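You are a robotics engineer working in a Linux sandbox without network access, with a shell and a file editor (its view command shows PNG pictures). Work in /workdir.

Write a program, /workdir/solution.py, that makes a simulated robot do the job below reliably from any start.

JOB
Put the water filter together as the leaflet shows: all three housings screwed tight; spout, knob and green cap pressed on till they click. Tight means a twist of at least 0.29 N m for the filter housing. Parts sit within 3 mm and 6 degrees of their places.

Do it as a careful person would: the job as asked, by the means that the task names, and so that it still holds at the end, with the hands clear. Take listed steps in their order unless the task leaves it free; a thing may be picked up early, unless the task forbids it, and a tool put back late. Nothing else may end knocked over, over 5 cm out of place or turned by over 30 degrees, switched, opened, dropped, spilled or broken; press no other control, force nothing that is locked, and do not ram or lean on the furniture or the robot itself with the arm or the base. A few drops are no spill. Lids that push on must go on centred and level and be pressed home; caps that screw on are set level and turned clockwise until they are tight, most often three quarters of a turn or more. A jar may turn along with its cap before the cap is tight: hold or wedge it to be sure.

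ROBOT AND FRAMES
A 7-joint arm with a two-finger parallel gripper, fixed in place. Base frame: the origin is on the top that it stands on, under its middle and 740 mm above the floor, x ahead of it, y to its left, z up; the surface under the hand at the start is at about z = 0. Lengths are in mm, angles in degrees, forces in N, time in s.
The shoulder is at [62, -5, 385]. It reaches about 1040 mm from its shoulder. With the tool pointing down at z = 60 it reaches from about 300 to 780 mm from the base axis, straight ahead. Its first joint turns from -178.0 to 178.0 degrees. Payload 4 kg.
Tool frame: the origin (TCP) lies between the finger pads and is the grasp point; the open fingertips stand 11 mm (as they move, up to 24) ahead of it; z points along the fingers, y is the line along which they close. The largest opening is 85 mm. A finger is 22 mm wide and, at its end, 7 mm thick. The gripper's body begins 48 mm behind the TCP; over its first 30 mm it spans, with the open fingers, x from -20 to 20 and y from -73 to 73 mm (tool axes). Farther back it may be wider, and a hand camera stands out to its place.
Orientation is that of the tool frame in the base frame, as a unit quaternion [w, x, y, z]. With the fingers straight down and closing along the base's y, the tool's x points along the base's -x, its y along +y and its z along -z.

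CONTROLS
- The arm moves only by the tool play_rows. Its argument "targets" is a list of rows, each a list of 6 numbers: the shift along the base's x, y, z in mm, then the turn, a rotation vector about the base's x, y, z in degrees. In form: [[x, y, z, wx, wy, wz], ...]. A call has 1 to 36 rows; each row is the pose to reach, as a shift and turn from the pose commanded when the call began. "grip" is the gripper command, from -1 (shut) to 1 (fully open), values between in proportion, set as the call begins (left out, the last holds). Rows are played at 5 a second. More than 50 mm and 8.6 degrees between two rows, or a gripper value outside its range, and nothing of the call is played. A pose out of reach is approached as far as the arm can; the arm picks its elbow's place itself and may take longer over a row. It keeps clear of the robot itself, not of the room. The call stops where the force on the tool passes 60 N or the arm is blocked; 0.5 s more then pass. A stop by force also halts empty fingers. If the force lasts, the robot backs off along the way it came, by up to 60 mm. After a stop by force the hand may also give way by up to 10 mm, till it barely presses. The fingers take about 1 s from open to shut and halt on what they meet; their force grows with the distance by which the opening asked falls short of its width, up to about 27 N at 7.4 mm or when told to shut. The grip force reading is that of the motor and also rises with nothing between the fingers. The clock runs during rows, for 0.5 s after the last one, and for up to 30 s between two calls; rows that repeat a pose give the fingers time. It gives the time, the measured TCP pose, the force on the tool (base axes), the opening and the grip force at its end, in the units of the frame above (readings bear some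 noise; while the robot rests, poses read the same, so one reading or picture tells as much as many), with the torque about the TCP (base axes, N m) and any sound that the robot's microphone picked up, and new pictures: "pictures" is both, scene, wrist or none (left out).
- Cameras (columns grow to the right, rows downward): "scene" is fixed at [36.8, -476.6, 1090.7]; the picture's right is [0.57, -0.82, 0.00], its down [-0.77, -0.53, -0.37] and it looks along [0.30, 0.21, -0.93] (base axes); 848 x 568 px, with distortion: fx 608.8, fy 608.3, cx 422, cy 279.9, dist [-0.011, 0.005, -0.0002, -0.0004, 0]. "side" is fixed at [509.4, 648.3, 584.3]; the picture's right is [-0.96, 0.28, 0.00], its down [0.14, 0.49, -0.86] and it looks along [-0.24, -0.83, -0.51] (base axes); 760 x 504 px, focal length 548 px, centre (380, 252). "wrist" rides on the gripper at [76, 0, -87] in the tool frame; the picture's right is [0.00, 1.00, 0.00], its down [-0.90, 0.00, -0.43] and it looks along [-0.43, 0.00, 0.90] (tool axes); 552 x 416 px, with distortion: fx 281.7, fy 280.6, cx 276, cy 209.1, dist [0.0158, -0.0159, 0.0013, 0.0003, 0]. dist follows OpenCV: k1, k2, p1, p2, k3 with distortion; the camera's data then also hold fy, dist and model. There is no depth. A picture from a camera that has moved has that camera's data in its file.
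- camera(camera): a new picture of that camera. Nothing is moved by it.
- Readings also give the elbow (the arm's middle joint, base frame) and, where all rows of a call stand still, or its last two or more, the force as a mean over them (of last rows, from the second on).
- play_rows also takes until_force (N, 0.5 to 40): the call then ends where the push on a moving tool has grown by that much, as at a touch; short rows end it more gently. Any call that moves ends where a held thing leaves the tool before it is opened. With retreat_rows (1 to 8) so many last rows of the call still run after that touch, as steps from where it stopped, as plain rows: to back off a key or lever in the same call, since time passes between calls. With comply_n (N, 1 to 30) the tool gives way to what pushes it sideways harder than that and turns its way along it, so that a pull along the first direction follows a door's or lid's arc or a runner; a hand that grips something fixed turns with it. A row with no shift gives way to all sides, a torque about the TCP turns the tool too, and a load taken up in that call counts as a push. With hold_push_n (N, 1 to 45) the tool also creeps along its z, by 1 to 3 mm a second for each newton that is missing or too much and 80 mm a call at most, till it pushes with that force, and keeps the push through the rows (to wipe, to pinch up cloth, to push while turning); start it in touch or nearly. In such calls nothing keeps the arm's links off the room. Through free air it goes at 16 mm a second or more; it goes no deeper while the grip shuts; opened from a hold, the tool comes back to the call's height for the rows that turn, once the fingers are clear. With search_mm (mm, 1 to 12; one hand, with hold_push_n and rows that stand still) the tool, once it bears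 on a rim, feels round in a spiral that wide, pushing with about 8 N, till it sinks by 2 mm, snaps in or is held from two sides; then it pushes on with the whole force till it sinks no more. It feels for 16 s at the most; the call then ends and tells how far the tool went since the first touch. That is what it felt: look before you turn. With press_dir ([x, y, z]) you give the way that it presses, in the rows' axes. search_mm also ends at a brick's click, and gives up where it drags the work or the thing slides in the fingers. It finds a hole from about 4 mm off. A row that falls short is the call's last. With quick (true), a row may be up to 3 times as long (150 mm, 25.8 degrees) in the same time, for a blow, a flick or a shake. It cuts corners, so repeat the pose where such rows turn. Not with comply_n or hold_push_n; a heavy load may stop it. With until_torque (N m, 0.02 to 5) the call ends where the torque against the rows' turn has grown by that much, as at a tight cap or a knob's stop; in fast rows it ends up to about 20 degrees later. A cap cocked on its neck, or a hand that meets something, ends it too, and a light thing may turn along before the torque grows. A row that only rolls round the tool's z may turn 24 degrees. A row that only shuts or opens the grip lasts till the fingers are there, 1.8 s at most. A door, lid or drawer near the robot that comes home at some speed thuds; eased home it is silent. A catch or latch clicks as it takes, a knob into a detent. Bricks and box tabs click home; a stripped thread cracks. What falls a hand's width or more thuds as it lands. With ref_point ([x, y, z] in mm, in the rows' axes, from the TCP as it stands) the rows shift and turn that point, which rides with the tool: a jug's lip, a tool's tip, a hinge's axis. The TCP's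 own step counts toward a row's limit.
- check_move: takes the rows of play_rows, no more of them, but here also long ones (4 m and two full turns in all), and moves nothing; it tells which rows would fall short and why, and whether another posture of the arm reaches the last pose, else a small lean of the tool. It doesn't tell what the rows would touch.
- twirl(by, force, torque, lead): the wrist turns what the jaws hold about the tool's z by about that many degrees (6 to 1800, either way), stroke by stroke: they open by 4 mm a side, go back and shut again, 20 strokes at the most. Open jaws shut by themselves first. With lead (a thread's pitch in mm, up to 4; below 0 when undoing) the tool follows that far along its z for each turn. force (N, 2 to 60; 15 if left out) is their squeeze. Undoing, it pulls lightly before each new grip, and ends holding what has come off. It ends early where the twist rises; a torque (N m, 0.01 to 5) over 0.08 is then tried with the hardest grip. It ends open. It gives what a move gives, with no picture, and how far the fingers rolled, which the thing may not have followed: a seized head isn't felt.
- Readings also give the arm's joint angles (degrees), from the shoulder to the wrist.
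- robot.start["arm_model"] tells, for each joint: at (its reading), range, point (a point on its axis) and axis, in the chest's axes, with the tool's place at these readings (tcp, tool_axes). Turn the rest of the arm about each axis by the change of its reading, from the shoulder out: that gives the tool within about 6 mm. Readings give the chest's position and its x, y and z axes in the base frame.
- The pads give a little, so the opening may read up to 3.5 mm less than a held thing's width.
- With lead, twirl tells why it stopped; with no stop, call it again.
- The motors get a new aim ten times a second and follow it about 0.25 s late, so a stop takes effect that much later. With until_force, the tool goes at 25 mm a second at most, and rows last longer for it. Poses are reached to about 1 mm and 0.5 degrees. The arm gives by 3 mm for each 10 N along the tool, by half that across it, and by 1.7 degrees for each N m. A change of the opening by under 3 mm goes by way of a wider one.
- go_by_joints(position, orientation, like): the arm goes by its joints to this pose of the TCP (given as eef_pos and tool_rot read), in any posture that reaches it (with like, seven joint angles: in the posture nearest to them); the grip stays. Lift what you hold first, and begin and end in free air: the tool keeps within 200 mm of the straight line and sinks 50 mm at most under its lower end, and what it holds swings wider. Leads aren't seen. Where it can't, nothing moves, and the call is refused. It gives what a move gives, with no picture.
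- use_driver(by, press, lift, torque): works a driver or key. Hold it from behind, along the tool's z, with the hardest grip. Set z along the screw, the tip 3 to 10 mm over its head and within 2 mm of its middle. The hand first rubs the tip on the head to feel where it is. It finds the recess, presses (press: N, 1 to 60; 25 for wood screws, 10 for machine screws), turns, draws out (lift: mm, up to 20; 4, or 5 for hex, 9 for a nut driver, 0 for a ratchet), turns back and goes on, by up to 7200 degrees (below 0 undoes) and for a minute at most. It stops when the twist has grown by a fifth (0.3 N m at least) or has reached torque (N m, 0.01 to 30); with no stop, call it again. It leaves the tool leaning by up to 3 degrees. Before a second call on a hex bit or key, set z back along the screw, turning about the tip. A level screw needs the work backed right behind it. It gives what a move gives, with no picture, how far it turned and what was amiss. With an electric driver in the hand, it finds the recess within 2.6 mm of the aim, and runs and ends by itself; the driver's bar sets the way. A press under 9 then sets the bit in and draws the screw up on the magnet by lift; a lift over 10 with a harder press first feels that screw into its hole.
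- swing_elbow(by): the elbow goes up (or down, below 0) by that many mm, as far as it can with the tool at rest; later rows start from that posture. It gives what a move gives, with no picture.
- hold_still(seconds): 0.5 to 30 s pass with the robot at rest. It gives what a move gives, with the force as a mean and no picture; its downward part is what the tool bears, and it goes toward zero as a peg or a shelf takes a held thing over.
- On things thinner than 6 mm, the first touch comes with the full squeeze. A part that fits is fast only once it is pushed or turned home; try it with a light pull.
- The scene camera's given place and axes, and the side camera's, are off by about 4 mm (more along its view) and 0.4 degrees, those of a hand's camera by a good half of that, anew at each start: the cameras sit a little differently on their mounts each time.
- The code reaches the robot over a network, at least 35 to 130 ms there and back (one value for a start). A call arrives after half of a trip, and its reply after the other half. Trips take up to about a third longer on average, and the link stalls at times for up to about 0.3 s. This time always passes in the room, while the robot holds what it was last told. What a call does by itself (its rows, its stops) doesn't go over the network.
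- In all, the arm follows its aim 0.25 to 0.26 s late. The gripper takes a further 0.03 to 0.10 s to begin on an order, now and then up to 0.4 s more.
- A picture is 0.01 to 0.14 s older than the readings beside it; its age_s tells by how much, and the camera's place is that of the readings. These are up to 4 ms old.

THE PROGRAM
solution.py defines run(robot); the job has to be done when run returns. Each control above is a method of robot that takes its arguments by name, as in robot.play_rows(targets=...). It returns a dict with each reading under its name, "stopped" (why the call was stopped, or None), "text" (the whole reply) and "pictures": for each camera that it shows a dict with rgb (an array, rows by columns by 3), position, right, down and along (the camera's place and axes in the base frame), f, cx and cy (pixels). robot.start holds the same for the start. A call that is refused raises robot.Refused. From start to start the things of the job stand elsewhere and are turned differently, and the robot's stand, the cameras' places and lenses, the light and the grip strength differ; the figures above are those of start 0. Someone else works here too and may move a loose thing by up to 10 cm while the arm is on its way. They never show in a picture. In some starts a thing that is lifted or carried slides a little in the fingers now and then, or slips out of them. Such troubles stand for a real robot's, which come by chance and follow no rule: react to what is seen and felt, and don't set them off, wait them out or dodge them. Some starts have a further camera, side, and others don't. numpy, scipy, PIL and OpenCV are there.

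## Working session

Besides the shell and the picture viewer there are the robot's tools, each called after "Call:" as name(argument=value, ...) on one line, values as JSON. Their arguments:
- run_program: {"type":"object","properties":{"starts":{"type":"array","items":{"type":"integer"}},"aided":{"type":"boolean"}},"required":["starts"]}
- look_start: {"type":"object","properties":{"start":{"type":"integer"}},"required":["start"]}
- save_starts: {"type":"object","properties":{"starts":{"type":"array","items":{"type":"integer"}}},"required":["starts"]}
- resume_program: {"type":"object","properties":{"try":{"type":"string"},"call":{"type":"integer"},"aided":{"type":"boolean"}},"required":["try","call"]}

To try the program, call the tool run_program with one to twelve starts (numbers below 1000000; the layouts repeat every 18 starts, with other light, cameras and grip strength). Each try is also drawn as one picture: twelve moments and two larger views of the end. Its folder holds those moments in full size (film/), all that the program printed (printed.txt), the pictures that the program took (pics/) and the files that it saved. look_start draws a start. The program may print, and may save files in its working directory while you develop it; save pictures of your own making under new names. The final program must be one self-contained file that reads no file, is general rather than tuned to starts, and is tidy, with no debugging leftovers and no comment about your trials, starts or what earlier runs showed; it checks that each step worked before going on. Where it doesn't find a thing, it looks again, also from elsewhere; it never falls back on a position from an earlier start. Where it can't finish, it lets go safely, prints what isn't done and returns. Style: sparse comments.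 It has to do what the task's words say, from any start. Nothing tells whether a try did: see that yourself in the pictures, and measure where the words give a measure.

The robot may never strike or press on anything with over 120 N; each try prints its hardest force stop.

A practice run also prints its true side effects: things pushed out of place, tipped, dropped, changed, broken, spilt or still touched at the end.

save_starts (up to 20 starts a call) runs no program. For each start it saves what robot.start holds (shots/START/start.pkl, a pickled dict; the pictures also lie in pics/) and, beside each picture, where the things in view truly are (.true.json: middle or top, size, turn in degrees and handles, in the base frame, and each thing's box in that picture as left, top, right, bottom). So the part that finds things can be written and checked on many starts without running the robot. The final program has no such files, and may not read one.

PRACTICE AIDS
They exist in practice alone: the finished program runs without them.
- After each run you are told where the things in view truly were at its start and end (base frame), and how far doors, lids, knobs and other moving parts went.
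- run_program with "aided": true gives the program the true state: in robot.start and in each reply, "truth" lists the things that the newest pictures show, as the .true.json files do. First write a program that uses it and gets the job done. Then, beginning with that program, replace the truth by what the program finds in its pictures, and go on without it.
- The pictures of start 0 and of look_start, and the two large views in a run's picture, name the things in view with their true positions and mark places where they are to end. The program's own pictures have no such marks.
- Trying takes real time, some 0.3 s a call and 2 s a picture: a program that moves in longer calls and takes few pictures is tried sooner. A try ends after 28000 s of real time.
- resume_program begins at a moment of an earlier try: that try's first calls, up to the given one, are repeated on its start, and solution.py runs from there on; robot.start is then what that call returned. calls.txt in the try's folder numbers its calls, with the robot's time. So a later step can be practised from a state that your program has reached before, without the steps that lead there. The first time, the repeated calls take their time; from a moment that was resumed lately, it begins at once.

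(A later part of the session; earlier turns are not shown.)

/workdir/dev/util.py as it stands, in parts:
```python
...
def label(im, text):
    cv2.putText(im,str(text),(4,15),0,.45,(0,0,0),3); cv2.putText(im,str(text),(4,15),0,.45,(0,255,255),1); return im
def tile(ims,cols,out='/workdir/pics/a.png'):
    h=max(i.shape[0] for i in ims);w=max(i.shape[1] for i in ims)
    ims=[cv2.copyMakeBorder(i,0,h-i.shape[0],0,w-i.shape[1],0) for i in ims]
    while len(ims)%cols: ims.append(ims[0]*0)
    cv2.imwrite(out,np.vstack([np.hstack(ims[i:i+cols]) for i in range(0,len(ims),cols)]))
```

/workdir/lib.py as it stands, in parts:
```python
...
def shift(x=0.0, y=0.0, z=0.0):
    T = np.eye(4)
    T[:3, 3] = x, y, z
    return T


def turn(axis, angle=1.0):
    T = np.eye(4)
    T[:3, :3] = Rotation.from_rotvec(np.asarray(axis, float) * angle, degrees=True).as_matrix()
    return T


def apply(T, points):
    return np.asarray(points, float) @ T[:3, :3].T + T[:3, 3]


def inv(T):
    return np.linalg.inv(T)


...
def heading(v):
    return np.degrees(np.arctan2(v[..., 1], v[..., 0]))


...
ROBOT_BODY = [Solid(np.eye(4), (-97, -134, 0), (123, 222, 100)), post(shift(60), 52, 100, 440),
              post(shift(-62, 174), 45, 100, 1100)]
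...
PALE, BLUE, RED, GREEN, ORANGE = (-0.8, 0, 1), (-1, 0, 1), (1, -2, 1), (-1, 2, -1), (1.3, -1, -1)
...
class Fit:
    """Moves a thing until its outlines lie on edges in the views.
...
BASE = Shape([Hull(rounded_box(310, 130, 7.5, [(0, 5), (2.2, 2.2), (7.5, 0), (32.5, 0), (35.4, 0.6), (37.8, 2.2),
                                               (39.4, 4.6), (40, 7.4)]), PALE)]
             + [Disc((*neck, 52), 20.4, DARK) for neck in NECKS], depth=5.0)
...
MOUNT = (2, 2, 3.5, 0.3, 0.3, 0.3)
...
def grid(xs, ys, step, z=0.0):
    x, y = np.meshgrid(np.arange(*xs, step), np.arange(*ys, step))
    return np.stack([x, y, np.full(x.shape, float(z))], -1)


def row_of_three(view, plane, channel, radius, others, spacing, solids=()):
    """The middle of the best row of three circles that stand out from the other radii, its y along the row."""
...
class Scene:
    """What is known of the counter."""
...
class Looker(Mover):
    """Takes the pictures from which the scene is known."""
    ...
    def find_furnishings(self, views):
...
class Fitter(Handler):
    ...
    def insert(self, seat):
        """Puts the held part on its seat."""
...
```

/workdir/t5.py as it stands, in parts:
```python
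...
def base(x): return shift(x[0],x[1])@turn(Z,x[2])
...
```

View /workdir/runs/055_start12602/film.png

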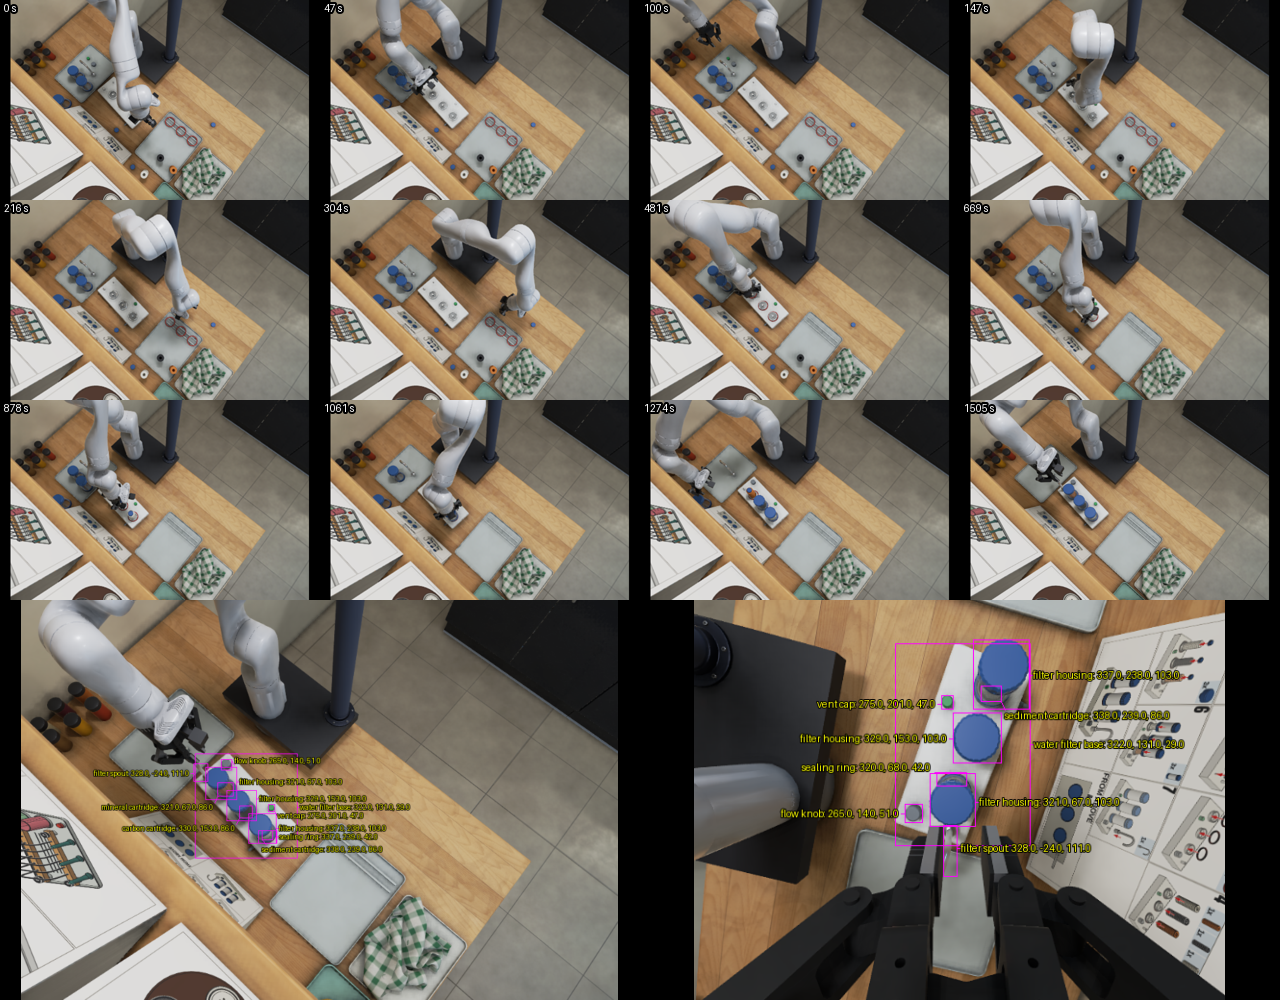

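Call:
run_program(starts=[12606,12607,12608,12609,12610,12611])

```text
start 12606: the program ran to its end; ended at 1179 s after 392 calls; force stops 0; side effects: none; picture: runs/056_start12606/film.png
truly, at the start (base frame, mm): water filter base middle [277.0, 265.0, 29.0], turned 90.0 degrees; sealing ring middle [219.0, 676.0, 14.0], turned -90.0 degrees; sediment cartridge middle [390.0, 519.0, 50.0], turned -171.0 degrees; cartridge stopper middle [534.0, 634.0, 8.0], turned 105.0 degrees; sealing ring middle [219.0, 595.0, 14.0], turned -90.0 degrees; carbon cartridge middle [426.0, 281.0, 46.0], turned 163.0 degrees; cartridge stopper middle [375.0, 628.0, 12.0], turned 34.0 degrees; sealing ring middle [219.0, 514.0, 14.0], turned -90.0 degrees; mineral cartridge middle [13.0, 666.0, 46.0], turned 7.0 degrees; cartridge stopper middle [434.0, 578.0, 12.0], turned -71.0 degrees; filter housing middle [411.0, -25.0, 64.0], turned -171.0 degrees; filter housing middle [223.0, -172.0, 64.0], turned -102.0 degrees; filter housing middle [263.0, -255.0, 60.0], turned -11.0 degrees; filter spout middle [321.0, -79.0, 74.0], turned -88.0 degrees; flow knob middle [399.0, 81.0, 10.0], turned 175.0 degrees; vent cap middle [431.0, -132.0, 11.0], turned 44.0 degrees
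truly, at the end (base frame, mm): water filter base middle [276.0, 265.0, 29.0], turned 89.0 degrees; sealing ring middle [272.0, 329.0, 42.0], turned -172.0 degrees; sediment cartridge middle [269.0, 158.0, 86.0], turned -162.0 degrees; cartridge stopper middle [271.0, 243.0, 133.0], turned 24.0 degrees; sealing ring middle [271.0, 243.0, 42.0], turned -42.0 degrees; carbon cartridge middle [271.0, 244.0, 86.0], turned 152.0 degrees; cartridge stopper middle [273.0, 330.0, 133.0], turned 73.0 degrees; sealing ring middle [269.0, 157.0, 42.0], turned -52.0 degrees; mineral cartridge middle [272.0, 330.0, 86.0], turned 6.0 degrees; cartridge stopper middle [270.0, 158.0, 133.0], turned -62.0 degrees; filter housing middle [270.0, 157.0, 103.0], turned -175.0 degrees; filter housing middle [272.0, 329.0, 103.0], turned -116.0 degrees; filter housing middle [271.0, 243.0, 103.0], turned 2.0 degrees; filter spout middle [258.0, 419.0, 111.0], turned 89.0 degrees; flow knob middle [323.0, 387.0, 51.0], turned -177.0 degrees; vent cap middle [328.0, 199.0, 47.0], turned 43.0 degrees
The water filter is put together.

start 12607: the program ran to its end; ended at 1238 s after 422 calls; force stops 0; side effects: none; picture: runs/056_start12607/film.png
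truly, at the start (base frame, mm): water filter base middle [327.0, -196.0, 29.0], turned 97.0 degrees; sealing ring middle [219.0, 226.0, 14.0], turned -90.0 degrees; sediment cartridge middle [339.0, 223.0, 50.0], turned 23.0 degrees; cartridge stopper middle [275.0, 215.0, 12.0], turned 93.0 degrees; sealing ring middle [219.0, 145.0, 14.0], turned -90.0 degrees; carbon cartridge middle [417.0, 92.0, 50.0], turned -54.0 degrees; cartridge stopper middle [381.0, 7.0, 9.0], turned -105.0 degrees; sealing ring middle [219.0, 64.0, 14.0], turned -90.0 degrees; mineral cartridge middle [498.0, 60.0, 46.0], turned 170.0 degrees; cartridge stopper middle [363.0, 163.0, 12.0], turned 92.0 degrees; filter housing middle [116.0, -341.0, 60.0], turned 164.0 degrees; filter housing middle [249.0, -598.0, 64.0], turned 9.0 degrees; filter housing middle [238.0, -470.0, 64.0], turned -48.0 degrees; filter spout middle [305.0, -505.0, 74.0], turned -90.0 degrees; flow knob middle [100.0, -513.0, 10.0], turned 112.0 degrees; vent cap middle [262.0, -679.0, 7.0], turned 173.0 degrees
truly, at the end (base frame, mm): water filter base middle [327.0, -195.0, 29.0], turned 96.0 degrees; sealing ring middle [334.0, -303.0, 42.0], turned -105.0 degrees; sediment cartridge middle [335.0, -304.0, 86.0], turned -141.0 degrees; cartridge stopper middle [325.0, -218.0, 133.0], turned -22.0 degrees; sealing ring middle [325.0, -219.0, 42.0], turned -121.0 degrees; carbon cartridge middle [325.0, -219.0, 86.0], turned -58.0 degrees; cartridge stopper middle [315.0, -133.0, 133.0], turned -152.0 degrees; mineral cartridge middle [316.0, -133.0, 86.0], turned 7.0 degrees; cartridge stopper middle [335.0, -303.0, 133.0], turned 8.0 degrees; filter housing middle [325.0, -218.0, 103.0], turned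 -177.0 degrees; filter housing middle [315.0, -132.0, 103.0], turned 108.0 degrees; filter housing middle [335.0, -303.0, 103.0], turned -20.0 degrees; filter spout middle [289.0, -45.0, 111.0], turned 97.0 degrees; flow knob middle [359.0, -69.0, 51.0], turned -151.0 degrees; vent cap middle [388.0, -254.0, 47.0], turned 126.0 degrees; water filter leaflet middle [590.0, -190.0, 133.0], turned -90.0 degrees
The water filter is put together.

start 12608: the program ran to its end; ended at 1430 s after 494 calls; force stops 0; side effects: none; picture: runs/056_start12608/film.png
truly, at the start (base frame, mm): water filter base middle [291.0, -82.0, 29.0], turned 96.0 degrees; sealing ring middle [219.0, 326.0, 14.0], turned -90.0 degrees; sediment cartridge middle [378.0, 248.0, 50.0], turned -169.0 degrees; cartridge stopper middle [349.0, 298.0, 12.0], turned -13.0 degrees; sealing ring middle [219.0, 245.0, 14.0], turned -90.0 degrees; carbon cartridge middle [418.0, -180.0, 46.0], turned -10.0 degrees; cartridge stopper middle [291.0, 192.0, 12.0], turned 69.0 degrees; sealing ring middle [219.0, 164.0, 14.0], turned -90.0 degrees; mineral cartridge middle [588.0, 217.0, 46.0], turned 2.0 degrees; cartridge stopper middle [367.0, 146.0, 12.0], turned -49.0 degrees; filter housing middle [551.0, -431.0, 60.0], turned 17.0 degrees; filter housing middle [425.0, -379.0, 64.0], turned 25.0 degrees; filter housing middle [574.0, -517.0, 60.0], turned -171.0 degrees; filter spout middle [294.0, -410.0, 74.0], turned -88.0 degrees; flow knob middle [118.0, -267.0, 10.0], turned -141.0 degrees; vent cap middle [231.0, -486.0, 11.0], turned 177.0 degrees
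truly, at the end (base frame, mm): water filter base middle [327.0, -84.0, 29.0], turned 104.0 degrees; sealing ring middle [347.0, -190.0, 42.0], turned 85.0 degrees; sediment cartridge middle [348.0, -191.0, 86.0], turned 50.0 degrees; cartridge stopper middle [348.0, -190.0, 133.0], turned -129.0 degrees; sealing ring middle [327.0, -107.0, 42.0], turned 175.0 degrees; carbon cartridge middle [327.0, -106.0, 86.0], turned -91.0 degrees; cartridge stopper middle [327.0, -106.0, 133.0], turned -47.0 degrees; sealing ring middle [308.0, -23.0, 42.0], turned -166.0 degrees; mineral cartridge middle [308.0, -23.0, 86.0], turned 35.0 degrees; cartridge stopper middle [307.0, -23.0, 133.0], turned -106.0 degrees; filter housing middle [327.0, -107.0, 103.0], turned -69.0 degrees; filter housing middle [348.0, -190.0, 103.0], turned -1.0 degrees; filter housing middle [307.0, -23.0, 103.0], turned 67.0 degrees; filter spout middle [270.0, 60.0, 111.0], turned 104.0 degrees; flow knob middle [341.0, 45.0, 51.0], turned -57.0 degrees; vent cap middle [394.0, -135.0, 47.0], turned -103.0 degrees
The water filter is put together.

start 12609: the program crashed; ended at 3682 s after 1290 calls; force stops 0; side effects: none; picture: runs/056_start12609/film.png
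truly, at the start (base frame, mm): water filter base middle [310.0, -31.0, 29.0], turned 58.0 degrees; sealing ring middle [219.0, 376.0, 14.0], turned -90.0 degrees; sediment cartridge middle [596.0, 335.0, 46.0], turned -51.0 degrees; cartridge stopper middle [382.0, 186.0, 12.0], turned -18.0 degrees; sealing ring middle [219.0, 295.0, 14.0], turned -90.0 degrees; carbon cartridge middle [368.0, 339.0, 50.0], turned -13.0 degrees; cartridge stopper middle [445.0, 204.0, 12.0], turned -57.0 degrees; sealing ring middle [219.0, 214.0, 14.0], turned -90.0 degrees; mineral cartridge middle [294.0, 326.0, 50.0], turned 98.0 degrees; cartridge stopper middle [443.0, 372.0, 12.0], turned 94.0 degrees; filter housing middle [422.0, -277.0, 64.0], turned -102.0 degrees; filter housing middle [214.0, -297.0, 64.0], turned 57.0 degrees; filter housing middle [358.0, -373.0, 64.0], turned 94.0 degrees; filter spout middle [300.0, -330.0, 74.0], turned -90.0 degrees; flow knob middle [247.0, -373.0, 14.0], turned -139.0 degrees; vent cap middle [74.0, -254.0, 7.0], turned -47.0 degrees
truly, at the end (base frame, mm): water filter base middle [334.0, -29.0, 29.0], turned 59.0 degrees; sealing ring middle [274.0, -118.0, 42.0], turned 148.0 degrees; sediment cartridge middle [273.0, -119.0, 86.0], turned 12.0 degrees; cartridge stopper middle [382.0, 186.0, 12.0], turned -18.0 degrees; sealing ring middle [319.0, -44.0, 42.0], turned 7.0 degrees; carbon cartridge middle [368.0, 339.0, 50.0], turned -13.0 degrees; cartridge stopper middle [445.0, 204.0, 12.0], turned -57.0 degrees; sealing ring middle [364.0, 27.0, 42.0], turned -8.0 degrees; mineral cartridge middle [294.0, 326.0, 50.0], turned 98.0 degrees; cartridge stopper middle [443.0, 372.0, 12.0], turned 94.0 degrees;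 filter housing middle [422.0, -277.0, 64.0], turned -102.0 degrees; filter housing middle [214.0, -297.0, 64.0], turned 57.0 degrees; filter housing middle [358.0, -373.0, 64.0], turned 94.0 degrees; filter spout middle [300.0, -330.0, 74.0], turned -90.0 degrees; flow knob middle [437.0, 52.0, 51.0], turned -85.0 degrees; vent cap middle [346.0, -112.0, 47.0], turned 31.0 degrees
Trying again, as the knob did not go on.
Trying again, as the knob is not where it was.
Trying again, as the knob is not where it was.
Trying again, as the ring is held awkwardly.
Trying again, as the ring is not where it was.
Trying again, as a part slipped out of the fingers.
Trying again, as the ring is held awkwardly.
Trying again, as the ring does not sit right.
Trying again, as the ring was missed.
Trying again, as the ring was missed.
Trying again, as the ring was missed.
Trying again, as the ring was missed.
Trying again, as a part slipped out of the fingers.
Trying again, as the ring was missed.
Trying again, as the ring was missed.
Trying again, as the ring does not sit right.
Trying again, as the ring was missed.
Trying again, as the ring was missed.
Trying again, as the ring was missed.
Trying again, as the sediment cartridge does not sit right.
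Trying again, as the sediment cartridge does not sit right.
Trying again, as the sediment cartridge is out of reach.
Traceback (most recent call last):
  File "solution.py", line 1821, in run
    fitter.work()
    ~~~~~~~~~~~^^
  File "solution.py", line 1795, in work
    self.advance(seats[0])
    ~~~~~~~~~~~~^^^^^^^^^^
  File "solution.py", line 1735, in advance
    return self.look_for(part)
           ~~~~~~~~~~~~~^^^^^^
  File "solution.py", line 1685, in look_for
    self.find_again(part)
    ~~~~~~~~~~~~~~~^^^^^^
  File "solution.py", line 1217, in find_again
    for rank, fit in enumerate(scene.candidates(part, views, spots)[:4]):
                               ~~~~~~~~~~~~~~~~^^^^^^^^^^^^^^^^^^^^
  File "solution.py", line 956, in candidates
    good = (seen & shown).any(0)
            ~~~~~^~~~~~~
TypeError: ufunc 'bitwise_and' not supported for the input types, and the inputs could not be safely coerced to any supported types according to the casting rule ''safe''

start 12610: the program ran to its end; ended at 1215 s after 419 calls; force stops 0; side effects: none; picture: runs/056_start12610/film.png
truly, at the start (base frame, mm): water filter base middle [337.0, -161.0, 29.0], turned -101.0 degrees; sealing ring middle [219.0, 276.0, 14.0], turned -90.0 degrees; sediment cartridge middle [400.0, 191.0, 50.0], turned -15.0 degrees; cartridge stopper middle [432.0, 81.0, 13.0], turned -106.0 degrees; sealing ring middle [219.0, 195.0, 14.0], turned -90.0 degrees; carbon cartridge middle [311.0, 157.0, 50.0], turned 107.0 degrees; cartridge stopper middle [124.0, 319.0, 8.0], turned -49.0 degrees; sealing ring middle [219.0, 114.0, 14.0], turned -90.0 degrees; mineral cartridge middle [423.0, 273.0, 50.0], turned -90.0 degrees; cartridge stopper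 middle [362.0, 37.0, 8.0], turned 76.0 degrees; filter housing middle [606.0, -432.0, 60.0], turned -42.0 degrees; filter housing middle [241.0, -382.0, 64.0], turned 68.0 degrees; filter housing middle [267.0, -670.0, 60.0], turned -106.0 degrees; filter spout middle [305.0, -455.0, 74.0], turned -90.0 degrees; flow knob middle [109.0, -371.0, 10.0], turned 88.0 degrees; vent cap middle [194.0, -498.0, 11.0], turned -139.0 degrees
truly, at the end (base frame, mm): water filter base middle [334.0, -161.0, 29.0], turned -100.0 degrees; sealing ring middle [357.0, -55.0, 42.0], turned 68.0 degrees; sediment cartridge middle [358.0, -55.0, 86.0], turned -55.0 degrees; sealing ring middle [342.0, -139.0, 42.0], turned -109.0 degrees; carbon cartridge middle [344.0, -140.0, 86.0], turned 58.0 degrees; cartridge stopper middle [357.0, -55.0, 133.0], turned -139.0 degrees; sealing ring middle [328.0, -224.0, 42.0], turned -120.0 degrees; mineral cartridge middle [328.0, -225.0, 86.0], turned -140.0 degrees; cartridge stopper middle [329.0, -224.0, 133.0], turned 67.0 degrees; filter housing middle [328.0, -224.0, 103.0], turned -30.0 degrees; filter housing middle [357.0, -55.0, 103.0], turned 84.0 degrees; filter housing middle [343.0, -140.0, 103.0], turned -79.0 degrees; filter spout middle [328.0, -315.0, 111.0], turned -100.0 degrees; flow knob middle [268.0, -273.0, 51.0], turned 98.0 degrees; vent cap middle [293.0, -87.0, 47.0], turned -69.0 degrees; water filter leaflet middle [590.0, -140.0, 133.0], turned -90.0 degrees
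The water filter is put together.

start 12611: the program ran to its end; ended at 1215 s after 405 calls; force stops 0; side effects: none; picture: runs/056_start12611/film.png
truly, at the start (base frame, mm): water filter base middle [331.0, -187.0, 29.0], turned -90.0 degrees; sealing ring middle [219.0, 226.0, 14.0], turned -90.0 degrees; sediment cartridge middle [336.0, 82.0, 50.0], turned -140.0 degrees; cartridge stopper middle [123.0, 233.0, 8.0], turned -32.0 degrees; sealing ring middle [219.0, 145.0, 14.0], turned -90.0 degrees; carbon cartridge middle [453.0, -197.0, 46.0], turned -114.0 degrees; cartridge stopper middle [368.0, 230.0, 12.0], turned 96.0 degrees; sealing ring middle [219.0, 64.0, 14.0], turned -90.0 degrees; mineral cartridge middle [547.0, 72.0, 46.0], turned -64.0 degrees; cartridge stopper middle [287.0, 180.0, 12.0], turned 60.0 degrees; filter housing middle [386.0, -475.0, 64.0], turned 49.0 degrees; filter housing middle [111.0, -338.0, 60.0], turned -111.0 degrees; filter housing middle [248.0, -611.0, 64.0], turned 102.0 degrees; filter spout middle [305.0, -505.0, 74.0], turned -90.0 degrees; flow knob middle [176.0, -691.0, 10.0], turned 88.0 degrees; vent cap middle [188.0, -482.0, 11.0], turned -168.0 degrees
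truly, at the end (base frame, mm): water filter base middle [330.0, -186.0, 29.0], turned -90.0 degrees; sealing ring middle [333.0, -78.0, 42.0], turned -158.0 degrees; sediment cartridge middle [333.0, -78.0, 86.0], turned -169.0 degrees; cartridge stopper middle [334.0, -165.0, 133.0], turned -42.0 degrees; sealing ring middle [333.0, -165.0, 42.0], turned -109.0 degrees; carbon cartridge middle [334.0, -164.0, 86.0], turned -113.0 degrees; cartridge stopper middle [333.0, -78.0, 133.0], turned 88.0 degrees; sealing ring middle [334.0, -251.0, 42.0], turned -138.0 degrees; mineral cartridge middle [334.0, -250.0, 86.0], turned -94.0 degrees; cartridge stopper middle [334.0, -250.0, 133.0], turned -99.0 degrees; filter housing middle [334.0, -78.0, 103.0], turned 3.0 degrees; filter housing middle [334.0, -164.0, 103.0], turned -41.0 degrees; filter housing middle [334.0, -250.0, 103.0], turned -177.0 degrees; filter spout middle [351.0, -340.0, 111.0], turned -90.0 degrees; flow knob middle [284.0, -308.0, 51.0], turned -162.0 degrees; vent cap middle [276.0, -121.0, 47.0], turned -157.0 degrees
The water filter is put together.
```

```bash
cd /workdir && cat dev/sheet.py && d=runs/056_start12609 && ls $d/pics | wc -l && tail -n 75 $d/calls.txt | awk '{printf "%s:%s:%s ", $1,$2,$4} END {print ""}' && ls $d/pics/*.png | sed 's/.*\///' | sort -n | tail -40 | tr '\n' ' '; ls -l --time-style=full-iso runs/05[56]_start*/calls.txt | awk '{print $7, $9}'; nproc
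```

```text
import sys, glob, os
from PIL import Image, ImageDraw
run, a, b = sys.argv[1], int(sys.argv[2]), int(sys.argv[3])
cols = int(sys.argv[4]) if len(sys.argv) > 4 else 6
fs = [f for f in sorted(glob.glob(f'/workdir/runs/{run}/pics/*_wrist.png')) if a <= int(os.path.basename(f).split('_')[0]) <= b]
W = 1656 // cols; H = W * 416 // 552
m = Image.new('RGB', (W * cols, H * ((len(fs) + cols - 1) // cols)))
for i, f in enumerate(fs):
    im = Image.open(f).convert('RGB').resize((W, H))
    ImageDraw.Draw(im).text((3, 3), os.path.basename(f).split('_')[0], fill=(255, 255, 0))
    m.paste(im, ((i % cols) * W, (i // cols) * H))
m.save('/tmp/sheet.png'); print(len(fs))
900
1199:3404.6:play_rows 1200:3404.7:camera 1201:3409.8:go_by_joints 1202:3409.9:camera 1203:3419.2:go_by_joints 1204:3419.3:camera 1205:3422.8:go_by_joints 1206:3422.9:camera 1207:3427.1:go_by_joints 1208:3427.2:camera 1209:3435.3:go_by_joints 1210:3435.4:camera 1211:3440.2:go_by_joints 1212:3440.3:camera 1213:3443.9:go_by_joints 1214:3444.0:camera 1215:3448.8:go_by_joints 1216:3448.9:camera 1217:3465.6:go_by_joints 1218:3465.7:camera 1219:3470.4:go_by_joints 1220:3470.6:camera 1221:3474.9:go_by_joints 1222:3478.5:go_by_joints 1223:3478.6:camera 1224:3515.4:go_by_joints 1225:3515.6:camera 1226:3519.4:go_by_joints 1227:3524.1:go_by_joints 1228:3524.2:camera 1229:3526.2:go_by_joints 1230:3528.3:go_by_joints 1231:3528.5:camera 1232:3529.8:go_by_joints 1233:3532.9:go_by_joints 1234:3533.0:camera 1235:3540.1:play_rows 1236:3545.1:go_by_joints 1237:3545.2:camera 1238:3552.5:go_by_joints 1239:3552.6:camera 1240:3561.6:go_by_joints 1241:3561.7:camera 1242:3565.4:play_rows 1243:3565.5:camera 1244:3570.8:go_by_joints 1245:3570.9:camera 1246:3580.2:go_by_joints 1247:3580.3:camera 1248:3589.4:go_by_joints 1249:3589.6:camera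 1250:3602.3:go_by_joints 1251:3602.5:camera 1252:3604.6:go_by_joints 1253:3604.7:camera 1254:3617.5:go_by_joints 1255:3617.7:camera 1256:3623.3:go_by_joints 1257:3623.4:camera 1258:3627.9:go_by_joints 1259:3628.1:camera 1260:3633.8:play_rows 1261:3634.9:play_rows 1262:3643.8:go_by_joints 1263:3644.0:camera 1264:3653.2:go_by_joints 1265:3653.3:camera 1266:3662.3:go_by_joints 1267:3662.4:camera 1268:3666.1:play_rows 1269:3666.4:camera 1270:3671.7:go_by_joints 1271:3671.8:camera 1272:3681.2:go_by_joints 1273:3681.3:camera 
1273_wrist.png 1276_wrist.png 1278_wrist.png 1280_wrist.png 1282_wrist.png 1284_wrist.png 1287_wrist.png 1289_wrist.png 1291_wrist.png 1293_wrist.png 1295_wrist.png 1297_wrist.png 1300_wrist.png 1302_wrist.png 1304_wrist.png 1306_wrist.png 1308_wrist.png 1311_wrist.png 1313_wrist.png 1316_wrist.png 1319_wrist.png 1322_wrist.png 1325_wrist.png 1327_wrist.png 1329_wrist.png 1332_wrist.png 1334_wrist.png 1336_wrist.png 1338_wrist.png 1340_wrist.png 1342_wrist.png 1344_wrist.png 1347_wrist.png 1349_wrist.png 1353_wrist.png 1355_wrist.png 1357_wrist.png 1360_wrist.png 1362_wrist.png 1364_wrist.png 00:00:00.000000000 runs/055_start12600/calls.txt
00:00:00.000000000 runs/055_start12601/calls.txt
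00:00:00.000000000 runs/055_start12602/calls.txt
00:00:00.000000000 runs/055_start12603/calls.txt
00:00:00.000000000 runs/055_start12604/calls.txt
00:00:00.000000000 runs/055_start12605/calls.txt
00:00:00.000000000 runs/056_start12606/calls.txt
00:00:00.000000000 runs/056_start12607/calls.txt
00:00:00.000000000 runs/056_start12608/calls.txt
00:00:00.000000000 runs/056_start12609/calls.txt
00:00:00.000000000 runs/056_start12610/calls.txt
00:00:00.000000000 runs/056_start12611/calls.txt
2
```

View /workdir/runs/056_start12609/film.png

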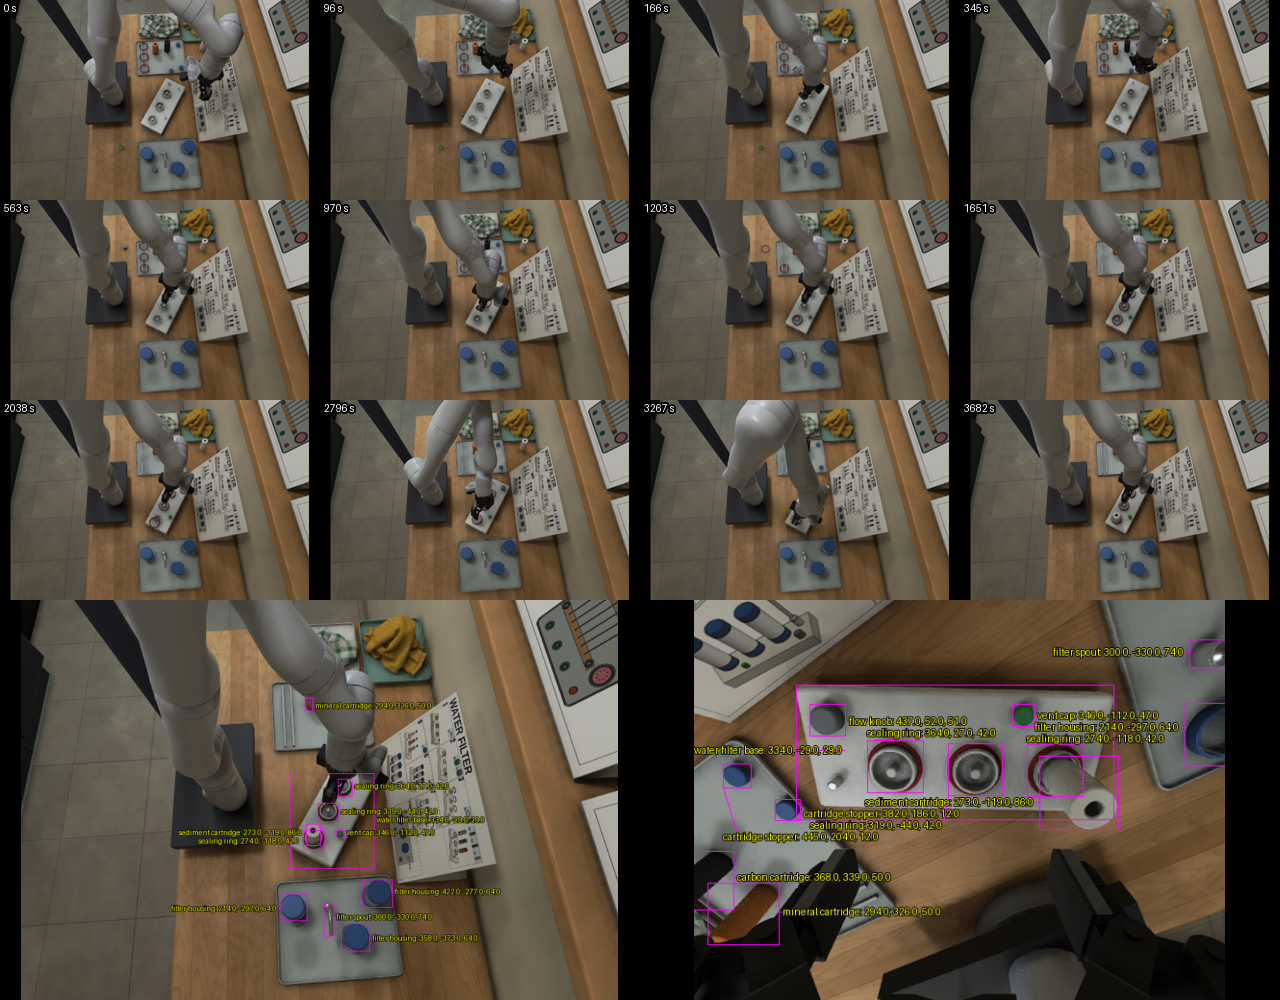

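```bash
cd /workdir && cat > /tmp/c.py <<'E'
import sys; sys.path.insert(0, '/workdir')
from dev.data import *
d = 'runs/056_start12609'
calls = [l.split() for l in open(d + '/calls.txt')]
cams = [int(c[0]) for c in calls if c[3] == 'camera']
fs = sorted((f for f in glob.glob(d + '/pics/*.png') if not os.path.basename(f).startswith('000')), key=lambda f: int(os.path.basename(f).split('_')[0]))
files = dict(zip(cams, fs))
def sheet(ns, cols=8):
    ims = []
    for n in ns:
        im = cv2.imread(files[n]); im = cv2.resize(im, (1656 // cols, 1656 // cols * 416 // 552), interpolation=cv2.INTER_AREA)
        ims.append(label(im, f'{n} {calls[n-1][1]}'))
    tile(ims, cols, '/tmp/sheet.png')
if __name__ == '__main__':
    a, b = map(int, sys.argv[1:3]); ns = [n for n in cams if a <= n <= b]; print(len(ns)); sheet(ns, int(sys.argv[3]))
E
awk '$2>2550 && $2<3000 {printf "%s:%d:%s ", $1,$2,substr($4,1,2)} END {print ""}' runs/056_start12609/calls.txt; python3 /tmp/c.py 1010 1160 9; sed -n 129,220p src/50_view.py
```

```text
903:2552:go 904:2552:ca 905:2560:go 906:2560:ca 907:2569:go 908:2569:ca 909:2573:pl 910:2573:ca 911:2578:go 912:2578:ca 913:2587:go 914:2587:ca 915:2591:go 916:2591:ca 917:2596:go 918:2596:ca 919:2600:go 920:2600:ca 921:2604:go 922:2604:ca 923:2608:go 924:2608:ca 925:2619:go 926:2619:ca 927:2624:go 928:2625:ca 929:2628:go 930:2629:ca 931:2634:go 932:2634:ca 933:2641:go 934:2647:go 935:2647:ca 936:2655:pl 937:2659:go 938:2660:ca 939:2663:go 940:2664:ca 941:2668:go 942:2668:ca 943:2674:go 944:2680:go 945:2680:ca 946:2697:pl 947:2700:go 948:2704:go 949:2704:ca 950:2704:pl 951:2706:pl 952:2709:pl 953:2710:pl 954:2713:pl 955:2716:go 956:2716:ca 957:2718:go 958:2718:ca 959:2726:go 960:2726:ca 961:2734:go 962:2734:ca 963:2743:go 964:2743:ca 965:2749:go 966:2749:ca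 967:2755:go 968:2755:ca 969:2763:go 970:2763:ca 971:2765:go 972:2766:ca 973:2770:pl 974:2771:pl 975:2772:pl 976:2773:pl 977:2774:ca 978:2776:go 979:2776:ca 980:2780:go 981:2780:ca 982:2781:pl 983:2783:pl 984:2785:go 985:2785:ca 986:2790:go 987:2795:go 988:2795:ca 989:2800:go 990:2800:ca 991:2804:go 992:2804:ca 993:2823:pl 994:2831:go 995:2831:ca 996:2832:pl 997:2834:pl 998:2837:pl 999:2838:pl 1000:2840:pl 1001:2841:pl 1002:2843:pl 1003:2852:go 1004:2853:ca 1005:2858:go 1006:2863:go 1007:2863:ca 1008:2867:go 1009:2868:ca 1010:2872:go 1011:2872:ca 1012:2886:ca 1013:2890:go 1014:2893:go 1015:2894:ca 1016:2898:go 1017:2898:ca 1018:2905:ca 1019:2911:go 1020:2912:ca 1021:2917:go 1022:2922:go 1023:2922:ca 1024:2927:pl 1025:2930:go 1026:2931:ca 1027:2931:pl 1028:2933:pl 1029:2936:pl 1030:2937:pl 1031:2939:pl 1032:2940:pl 1033:2941:pl 1034:2946:go 1035:2946:ca 1036:2955:go 1037:2955:ca 1038:2959:go 1039:2959:ca 1040:2967:go 1041:2967:ca 1042:2972:go 1043:2972:ca 1044:2977:go 1045:2977:ca 1046:2980:go 1047:2980:ca 1048:2986:go 1049:2986:ca 1050:2995:go 1051:2998:go 1052:2998:ca 
51
class Shape:
    """What a thing looks like. Its cores may hide its own pieces; no piece is thinner than twice its depth."""

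    def __init__(self, pieces, cores=(), depth=4.0, colour=None):
        self.pieces, self.cores, self.depth, self.colour = pieces, cores, depth, colour

    def outlines(self, view, T, solids):
        solids = [*solids, *(core.at(T) for core in self.cores)]
        for k, piece in enumerate(self.pieces):
            points, normals = piece.outline(view, T)
            seen = view.sees(apply(T, points), solids)
            yield k, points[seen], normals[seen], len(seen)


def likeness(views, shape, T, offsets, solids):
    """How well the thing would match the views at T, shifted by each of the small offsets."""
    match, seen = np.zeros((len(shape.pieces), len(offsets))), np.full(len(shape.pieces), 1e-6)
    for view in views:
        for k, points, normals, count in shape.outlines(view, T, solids):
            if len(points):
                share, every = len(points) / count, count // 32 + 1
                points, normals = apply(T, points[::every]), normals[::every]
                pixels = view.project(points + offsets[:, None])
                across = normals * shape.depth * view.focal[0] / np.linalg.norm(points - view.eye, axis=1)[:, None]
                inside, outside = view.sample(pixels - across), view.sample(pixels + across)
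                step = contrast(inside - outside, shape.pieces[k].channel) / ((inside + outside).mean(-1) / 2 + 15)
                coloured = shape.colour(*view.tints(inside)) if shape.colour and k == 0 else 1
                match[k] += share * (ramp(step, 0.03, 0.25) * coloured).mean(1)
                seen[k] += share
    weights = np.minimum(seen, 1) * np.where(np.arange(len(seen)), 0.5, 1)
    return np.exp(weights @ np.log(match / seen[:, None] + 0.02) / weights.sum()) * seen[0] / (seen[0] + 0.25)


def find_edges(view, pixels, normals, channel, reach):
    """Where the channel falls most steeply along each normal: the offset in pixels, and the fall."""
    s = np.arange(-reach - 1.5, reach + 1.6, 0.5)
    profile = view.sample(pixels[:, None] + s[:, None] * normals[:, None])
    fall = contrast(profile[:, :-4] - profile[:, 4:], channel) / (profile.mean((1, 2))[:, None] + 15)
    s = s[3:-3]
    peaks = fall[:, 1:-1] * ((fall[:, 1:-1] >= fall[:, :-2]) & (fall[:, 1:-1] >= fall[:, 2:]))
    rows, k = np.arange(len(fall)), (np.sqrt(np.maximum(peaks, 0)) * (1 - 0.4 * (s / reach) ** 2)).argmax(1)
    a, b, c = fall[rows, k], fall[rows, k + 1], fall[rows, k + 2]
    return s[k] + 0.25 * np.clip((c - a) / np.maximum(2 * b - a - c, 1e-6), -1, 1), peaks[rows, k]


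def moved(p):
    return shift(*p[:3]) @ turn(p[3:6])


class Fit:
    """Moves a thing until its outlines lie on edges in the views.

    It may shift and turn in the frame axes by about leeway; with six more figures the camera's mount may too.
    Blur makes a piece look a little thicker or thinner, which is allowed for.
    score is the share of the visible outline that lies on an edge, seen how many whole outlines are visible.
    """

    def __init__(self, views, shape, T, leeway, solids=(), axes=None, reaches=(7, 4, 2.5, 2)):
        leeway = np.array([*leeway, *np.zeros(12)][:12] + [0.2] * len(shape.pieces))
        free = np.flatnonzero(leeway)
        axes = T if axes is None else axes
        local, p = inv(axes) @ T, np.zeros(len(leeway))

        def misses(p):
            pose, mount = axes @ moved(p) @ local, moved(p[6:])
            return np.concatenate([((view.project(apply(pose, points), view.T @ mount) - pixels) * normals).sum(1)
                                   + p[12 + k] for view, k, points, pixels, normals, _ in found])

        self.T, self.mount, self.score, self.seen = T, HERE, 0.0, 0.0
        for reach in reaches:
            found, self.seen = [], 0.0
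            for view in views:
                outlines = list(shape.outlines(view, self.T, solids))
                self.seen += sum(len(entry[1]) for entry in outlines) / (sum(entry[3] for entry in outlines) + 1e-6)
                for k, points, normals, _ in outlines:
                    if len(points):
                        pixels = view.project(apply(self.T, points), view.T @ self.mount) + p[12 + k] * normals
                        offset, fall = find_edges(view, pixels, normals, shape.pieces[k].channel, reach)
                        found.append((view, k, points, pixels + offset[:, None] * normals, normals, fall))
            if not found:
                self.score = 0.0
                return
            sure = ramp(np.concatenate([entry[-1] for entry in found]), 0.02, 0.09)
            for _ in range(3):
                miss = misses(p)
                weight = sure / (1 + (miss / (0.25 * reach)) ** 2) / reach
                J = np.stack([misses(p + 0.1 * np.eye(len(p))[k]) - miss for k in free], 1) * 10
                p[free] -= np.linalg.solve(J.T * weight @ J + np.diag(leeway[free] ** -2.0),
                                           J.T * weight @ miss + p[free] / leeway[free] ** 2)
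            self.T, self.mount = axes @ moved(p) @ local, moved(p[6:])
            self.score = float(np.mean(sure * ramp(np.abs(misses(p)), 1.3, 0.6)))
            self.p = p
```

View /tmp/sheet.png

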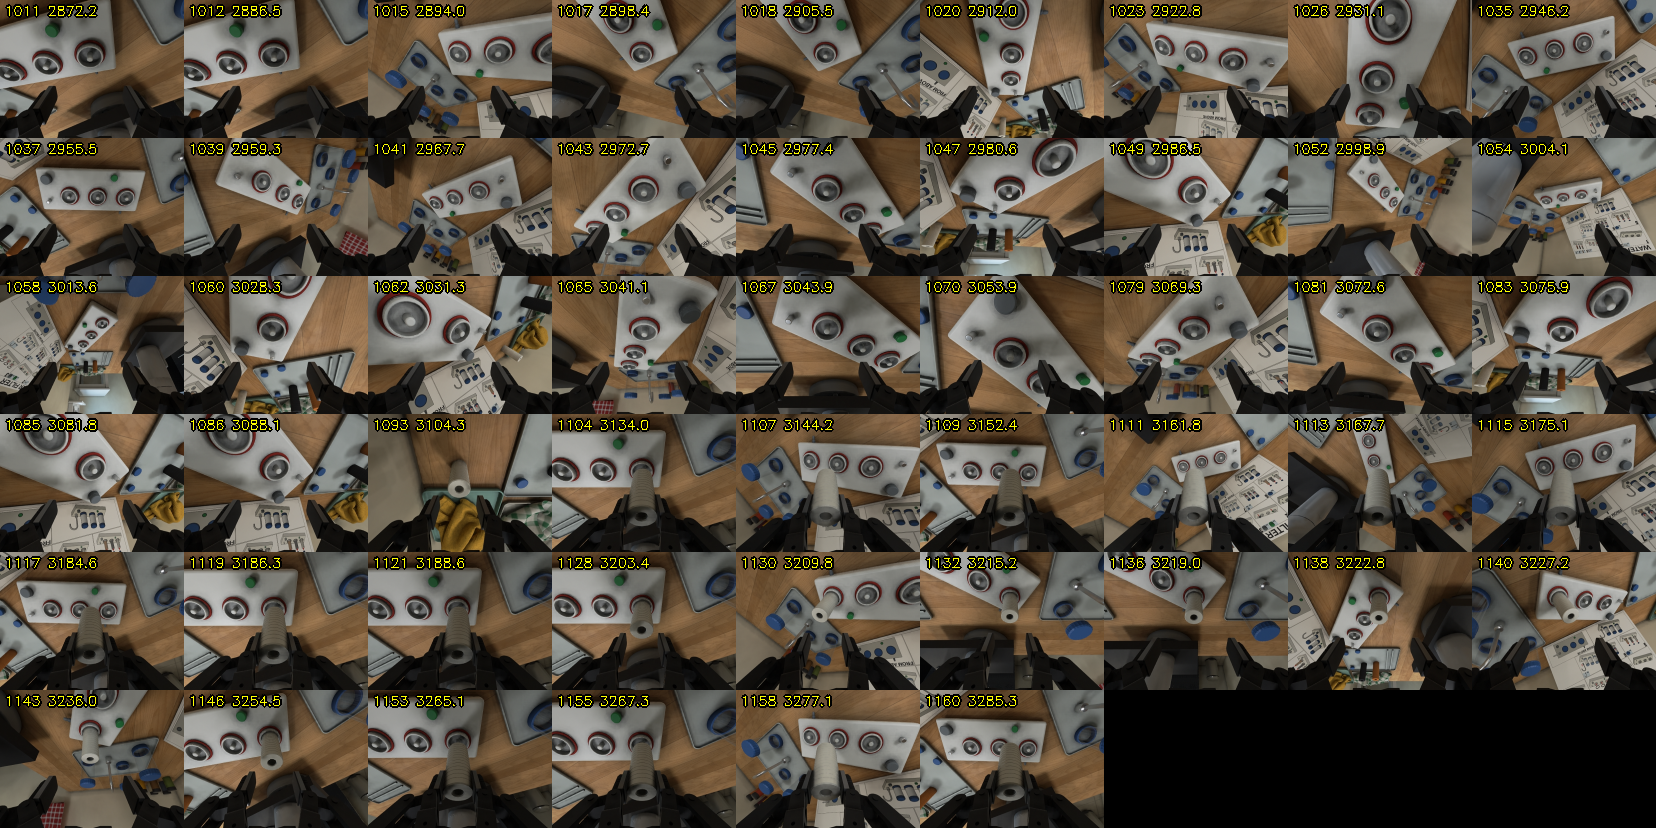

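```bash
cd /workdir && cat > /tmp/c2.py <<'E'
exec(open('/tmp/c.py').read().split("if __name__")[0])
print(' '.join(f'{c[0]}:{c[3][:2]}' for c in calls[:60]))
def B(x, y, yaw): return shift(x, y) @ turn(Z, yaw) @ shift(y=-9.5)
def fitm(ns, T):
    vs = [V(files[n]) for n in ns if 'wrist' in files[n]]
    f = Fit(vs, BASE, T, (8, 8, 0, 0, 0, 4, *MOUNT), ROBOT_BODY, reaches=(10, 7, 4, 2.5, 2))
    print(ns, 'score', round(f.score, 2), 'T', np.round(f.T[:2, 3], 1), round(heading(f.T[:3, 0]), 1), 'mount', np.round(f.p[6:12], 2))
    return f
first = [n for n in cams if n < 26]
f0 = fitm(first, B(310, -31, 58))
f1 = fitm([1035, 1037, 1039, 1041, 1043, 1045, 1047, 1049], B(334, -29, 59))
f2 = fitm([n for n in cams if n > 1260], B(334, -29, 59))
sheet([n for n in cams if n < 110], 8)
E
python3 /tmp/c2.py
```

```text
1:go 2:ca 3:ca 4:go 5:go 6:ca 7:go 8:ca 9:go 10:ca 11:go 12:ca 13:go 14:ca 15:go 16:go 17:ca 18:go 19:go 20:ca 21:go 22:ca 23:go 24:ca 25:go 26:ca 27:go 28:ca 29:go 30:ca 31:go 32:ca 33:go 34:ca 35:go 36:ca 37:pl 38:go 39:ca 40:pl 41:pl 42:pl 43:pl 44:pl 45:pl 46:pl 47:go 48:ca 49:go 50:ca 51:go 52:ca 53:pl 54:ca 55:go 56:ca 57:go 58:ca 59:pl 60:go
[2, 3, 6, 8, 10, 12, 14, 17, 20, 22, 24] score 0.99 T [318.2 -34.6] 58.4 mount [ 1.95 -1.76  1.13  0.28  0.19 -0.02]
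[1035, 1037, 1039, 1041, 1043, 1045, 1047, 1049] score 0.95 T [342.4 -32.8] 58.5 mount [ 2.65 -2.4   0.63  0.17  0.11 -0.08]
[1263, 1265, 1267, 1269, 1271, 1273] score 0.9 T [342.4 -32.7] 58.5 mount [ 2.41 -2.54  0.97  0.16  0.12  0.  ]
```

View /tmp/sheet.png

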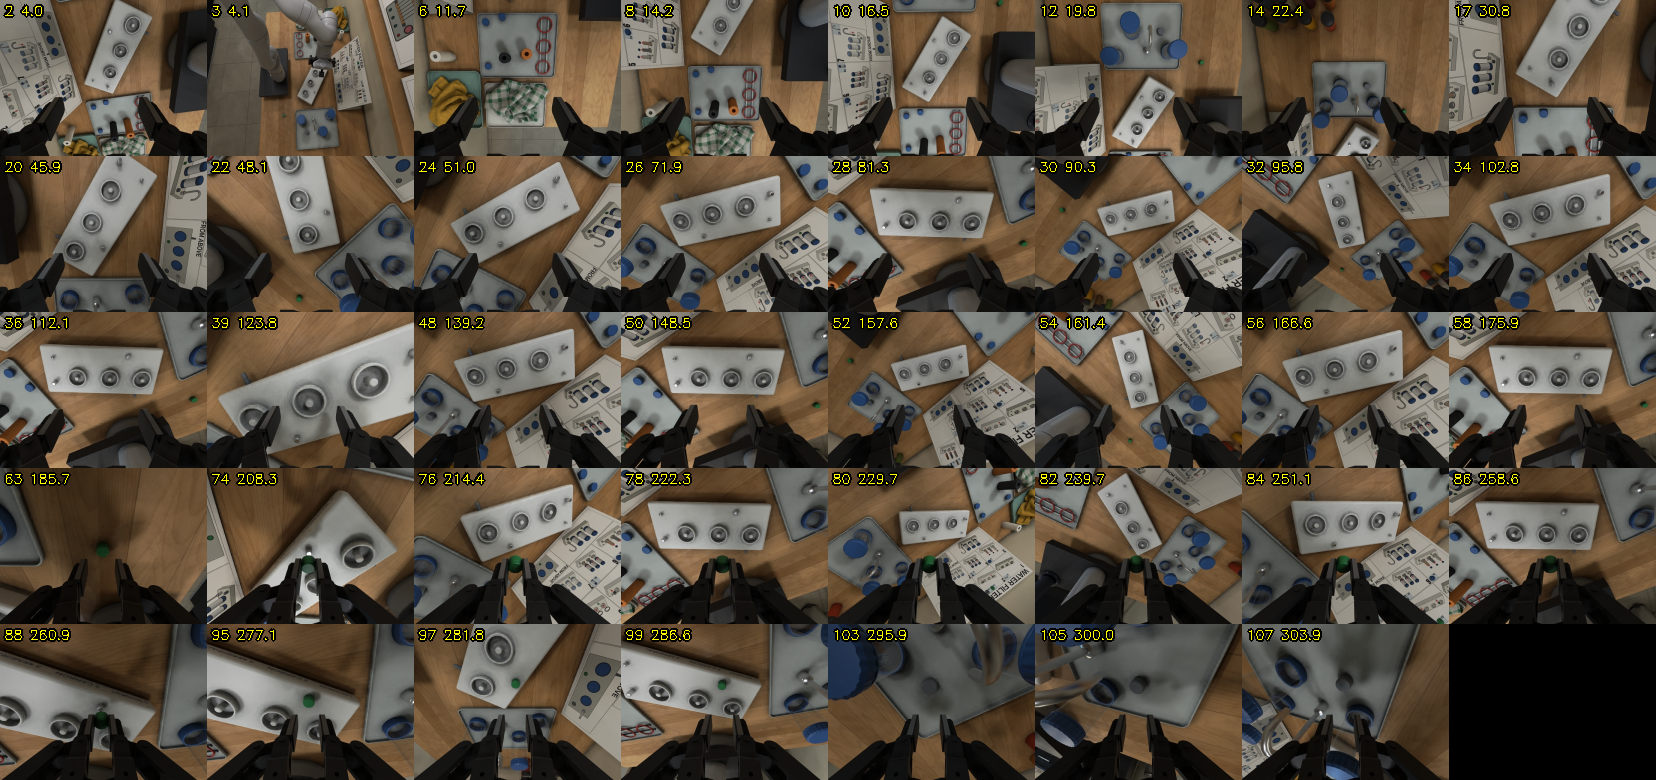

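```bash
cd /workdir && cat > /tmp/c3.py <<'E'
exec(open('/tmp/c.py').read().split("if __name__")[0])
vs0 = [V(d + '/pics/' + f) for f in ('000_scene.png', '000_side.png') if os.path.exists(d + '/pics/' + f)] + [V(files[2]), V(files[3])]
plane = grid((-500, 900), (-900, 900), 2, 14)
score, room = max((row_of_three(view, plane, RED, 27, (19, 35), 81, ROBOT_BODY) for view in vs0), key=lambda row: row[0])
sc = Scene(room if apply(inv(room), np.zeros(3))[0] < 0 else room @ turn(Z, 180))
views = [V(files[n]) for n in (6, 8, 10, 12, 14)]
class S: pass
s = S(); s.scene = sc
print(Looker.find_furnishings(s, views), np.round(sc.base[:2, 3], 1), round(heading(sc.base[:3, 0]), 1))
views += [V(files[n]) for n in (17, 20, 22, 24)]
for reaches in ((7, 4, 2.5, 2), (10, 7, 4, 2.5, 2), (12, 8, 6, 4, 2.5, 2)):
    f = Fit(views, BASE, sc.base, (8, 8, 0, 0, 0, 4, *MOUNT), ROBOT_BODY, reaches=reaches)
    print(reaches, 'score', round(f.score, 2), 'T', np.round(f.T[:2, 3], 1), round(heading(f.T[:3, 0]), 1), 'mount', np.round(f.p[6:12], 2))
    g = Fit(views, BASE, f.T @ turn(Z, 180), (8, 8, 0, 0, 0, 4, *MOUNT), ROBOT_BODY, reaches=reaches)
    print('   flipped', round(g.score, 2), np.round(g.T[:2, 3], 1), round(heading(g.T[:3, 0]), 1), 'mount', np.round(g.p[6:12], 2))
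E
python3 /tmp/c3.py
```

```text
True [321.4 -30.7] 58.3
(7, 4, 2.5, 2) score 0.67 T [319.7 -32.6] 58.4 mount [ 0.65  0.04  1.65  0.26  0.16 -0.05]
   flipped 0.56 [318.2 -34.6] -121.6 mount [ 2.08 -1.88  1.24  0.26  0.17 -0.05]
(10, 7, 4, 2.5, 2) score 0.99 T [318.2 -34.6] 58.4 mount [ 2.08 -1.8   1.16  0.27  0.17 -0.03]
   flipped 0.56 [318.2 -34.6] -121.6 mount [ 2.08 -1.88  1.24  0.26  0.17 -0.04]
(12, 8, 6, 4, 2.5, 2) score 0.99 T [318.2 -34.6] 58.4 mount [ 2.08 -1.8   1.16  0.27  0.17 -0.03]
   flipped 0.56 [318.2 -34.6] -121.6 mount [ 2.08 -1.87  1.24  0.26  0.17 -0.05]
```

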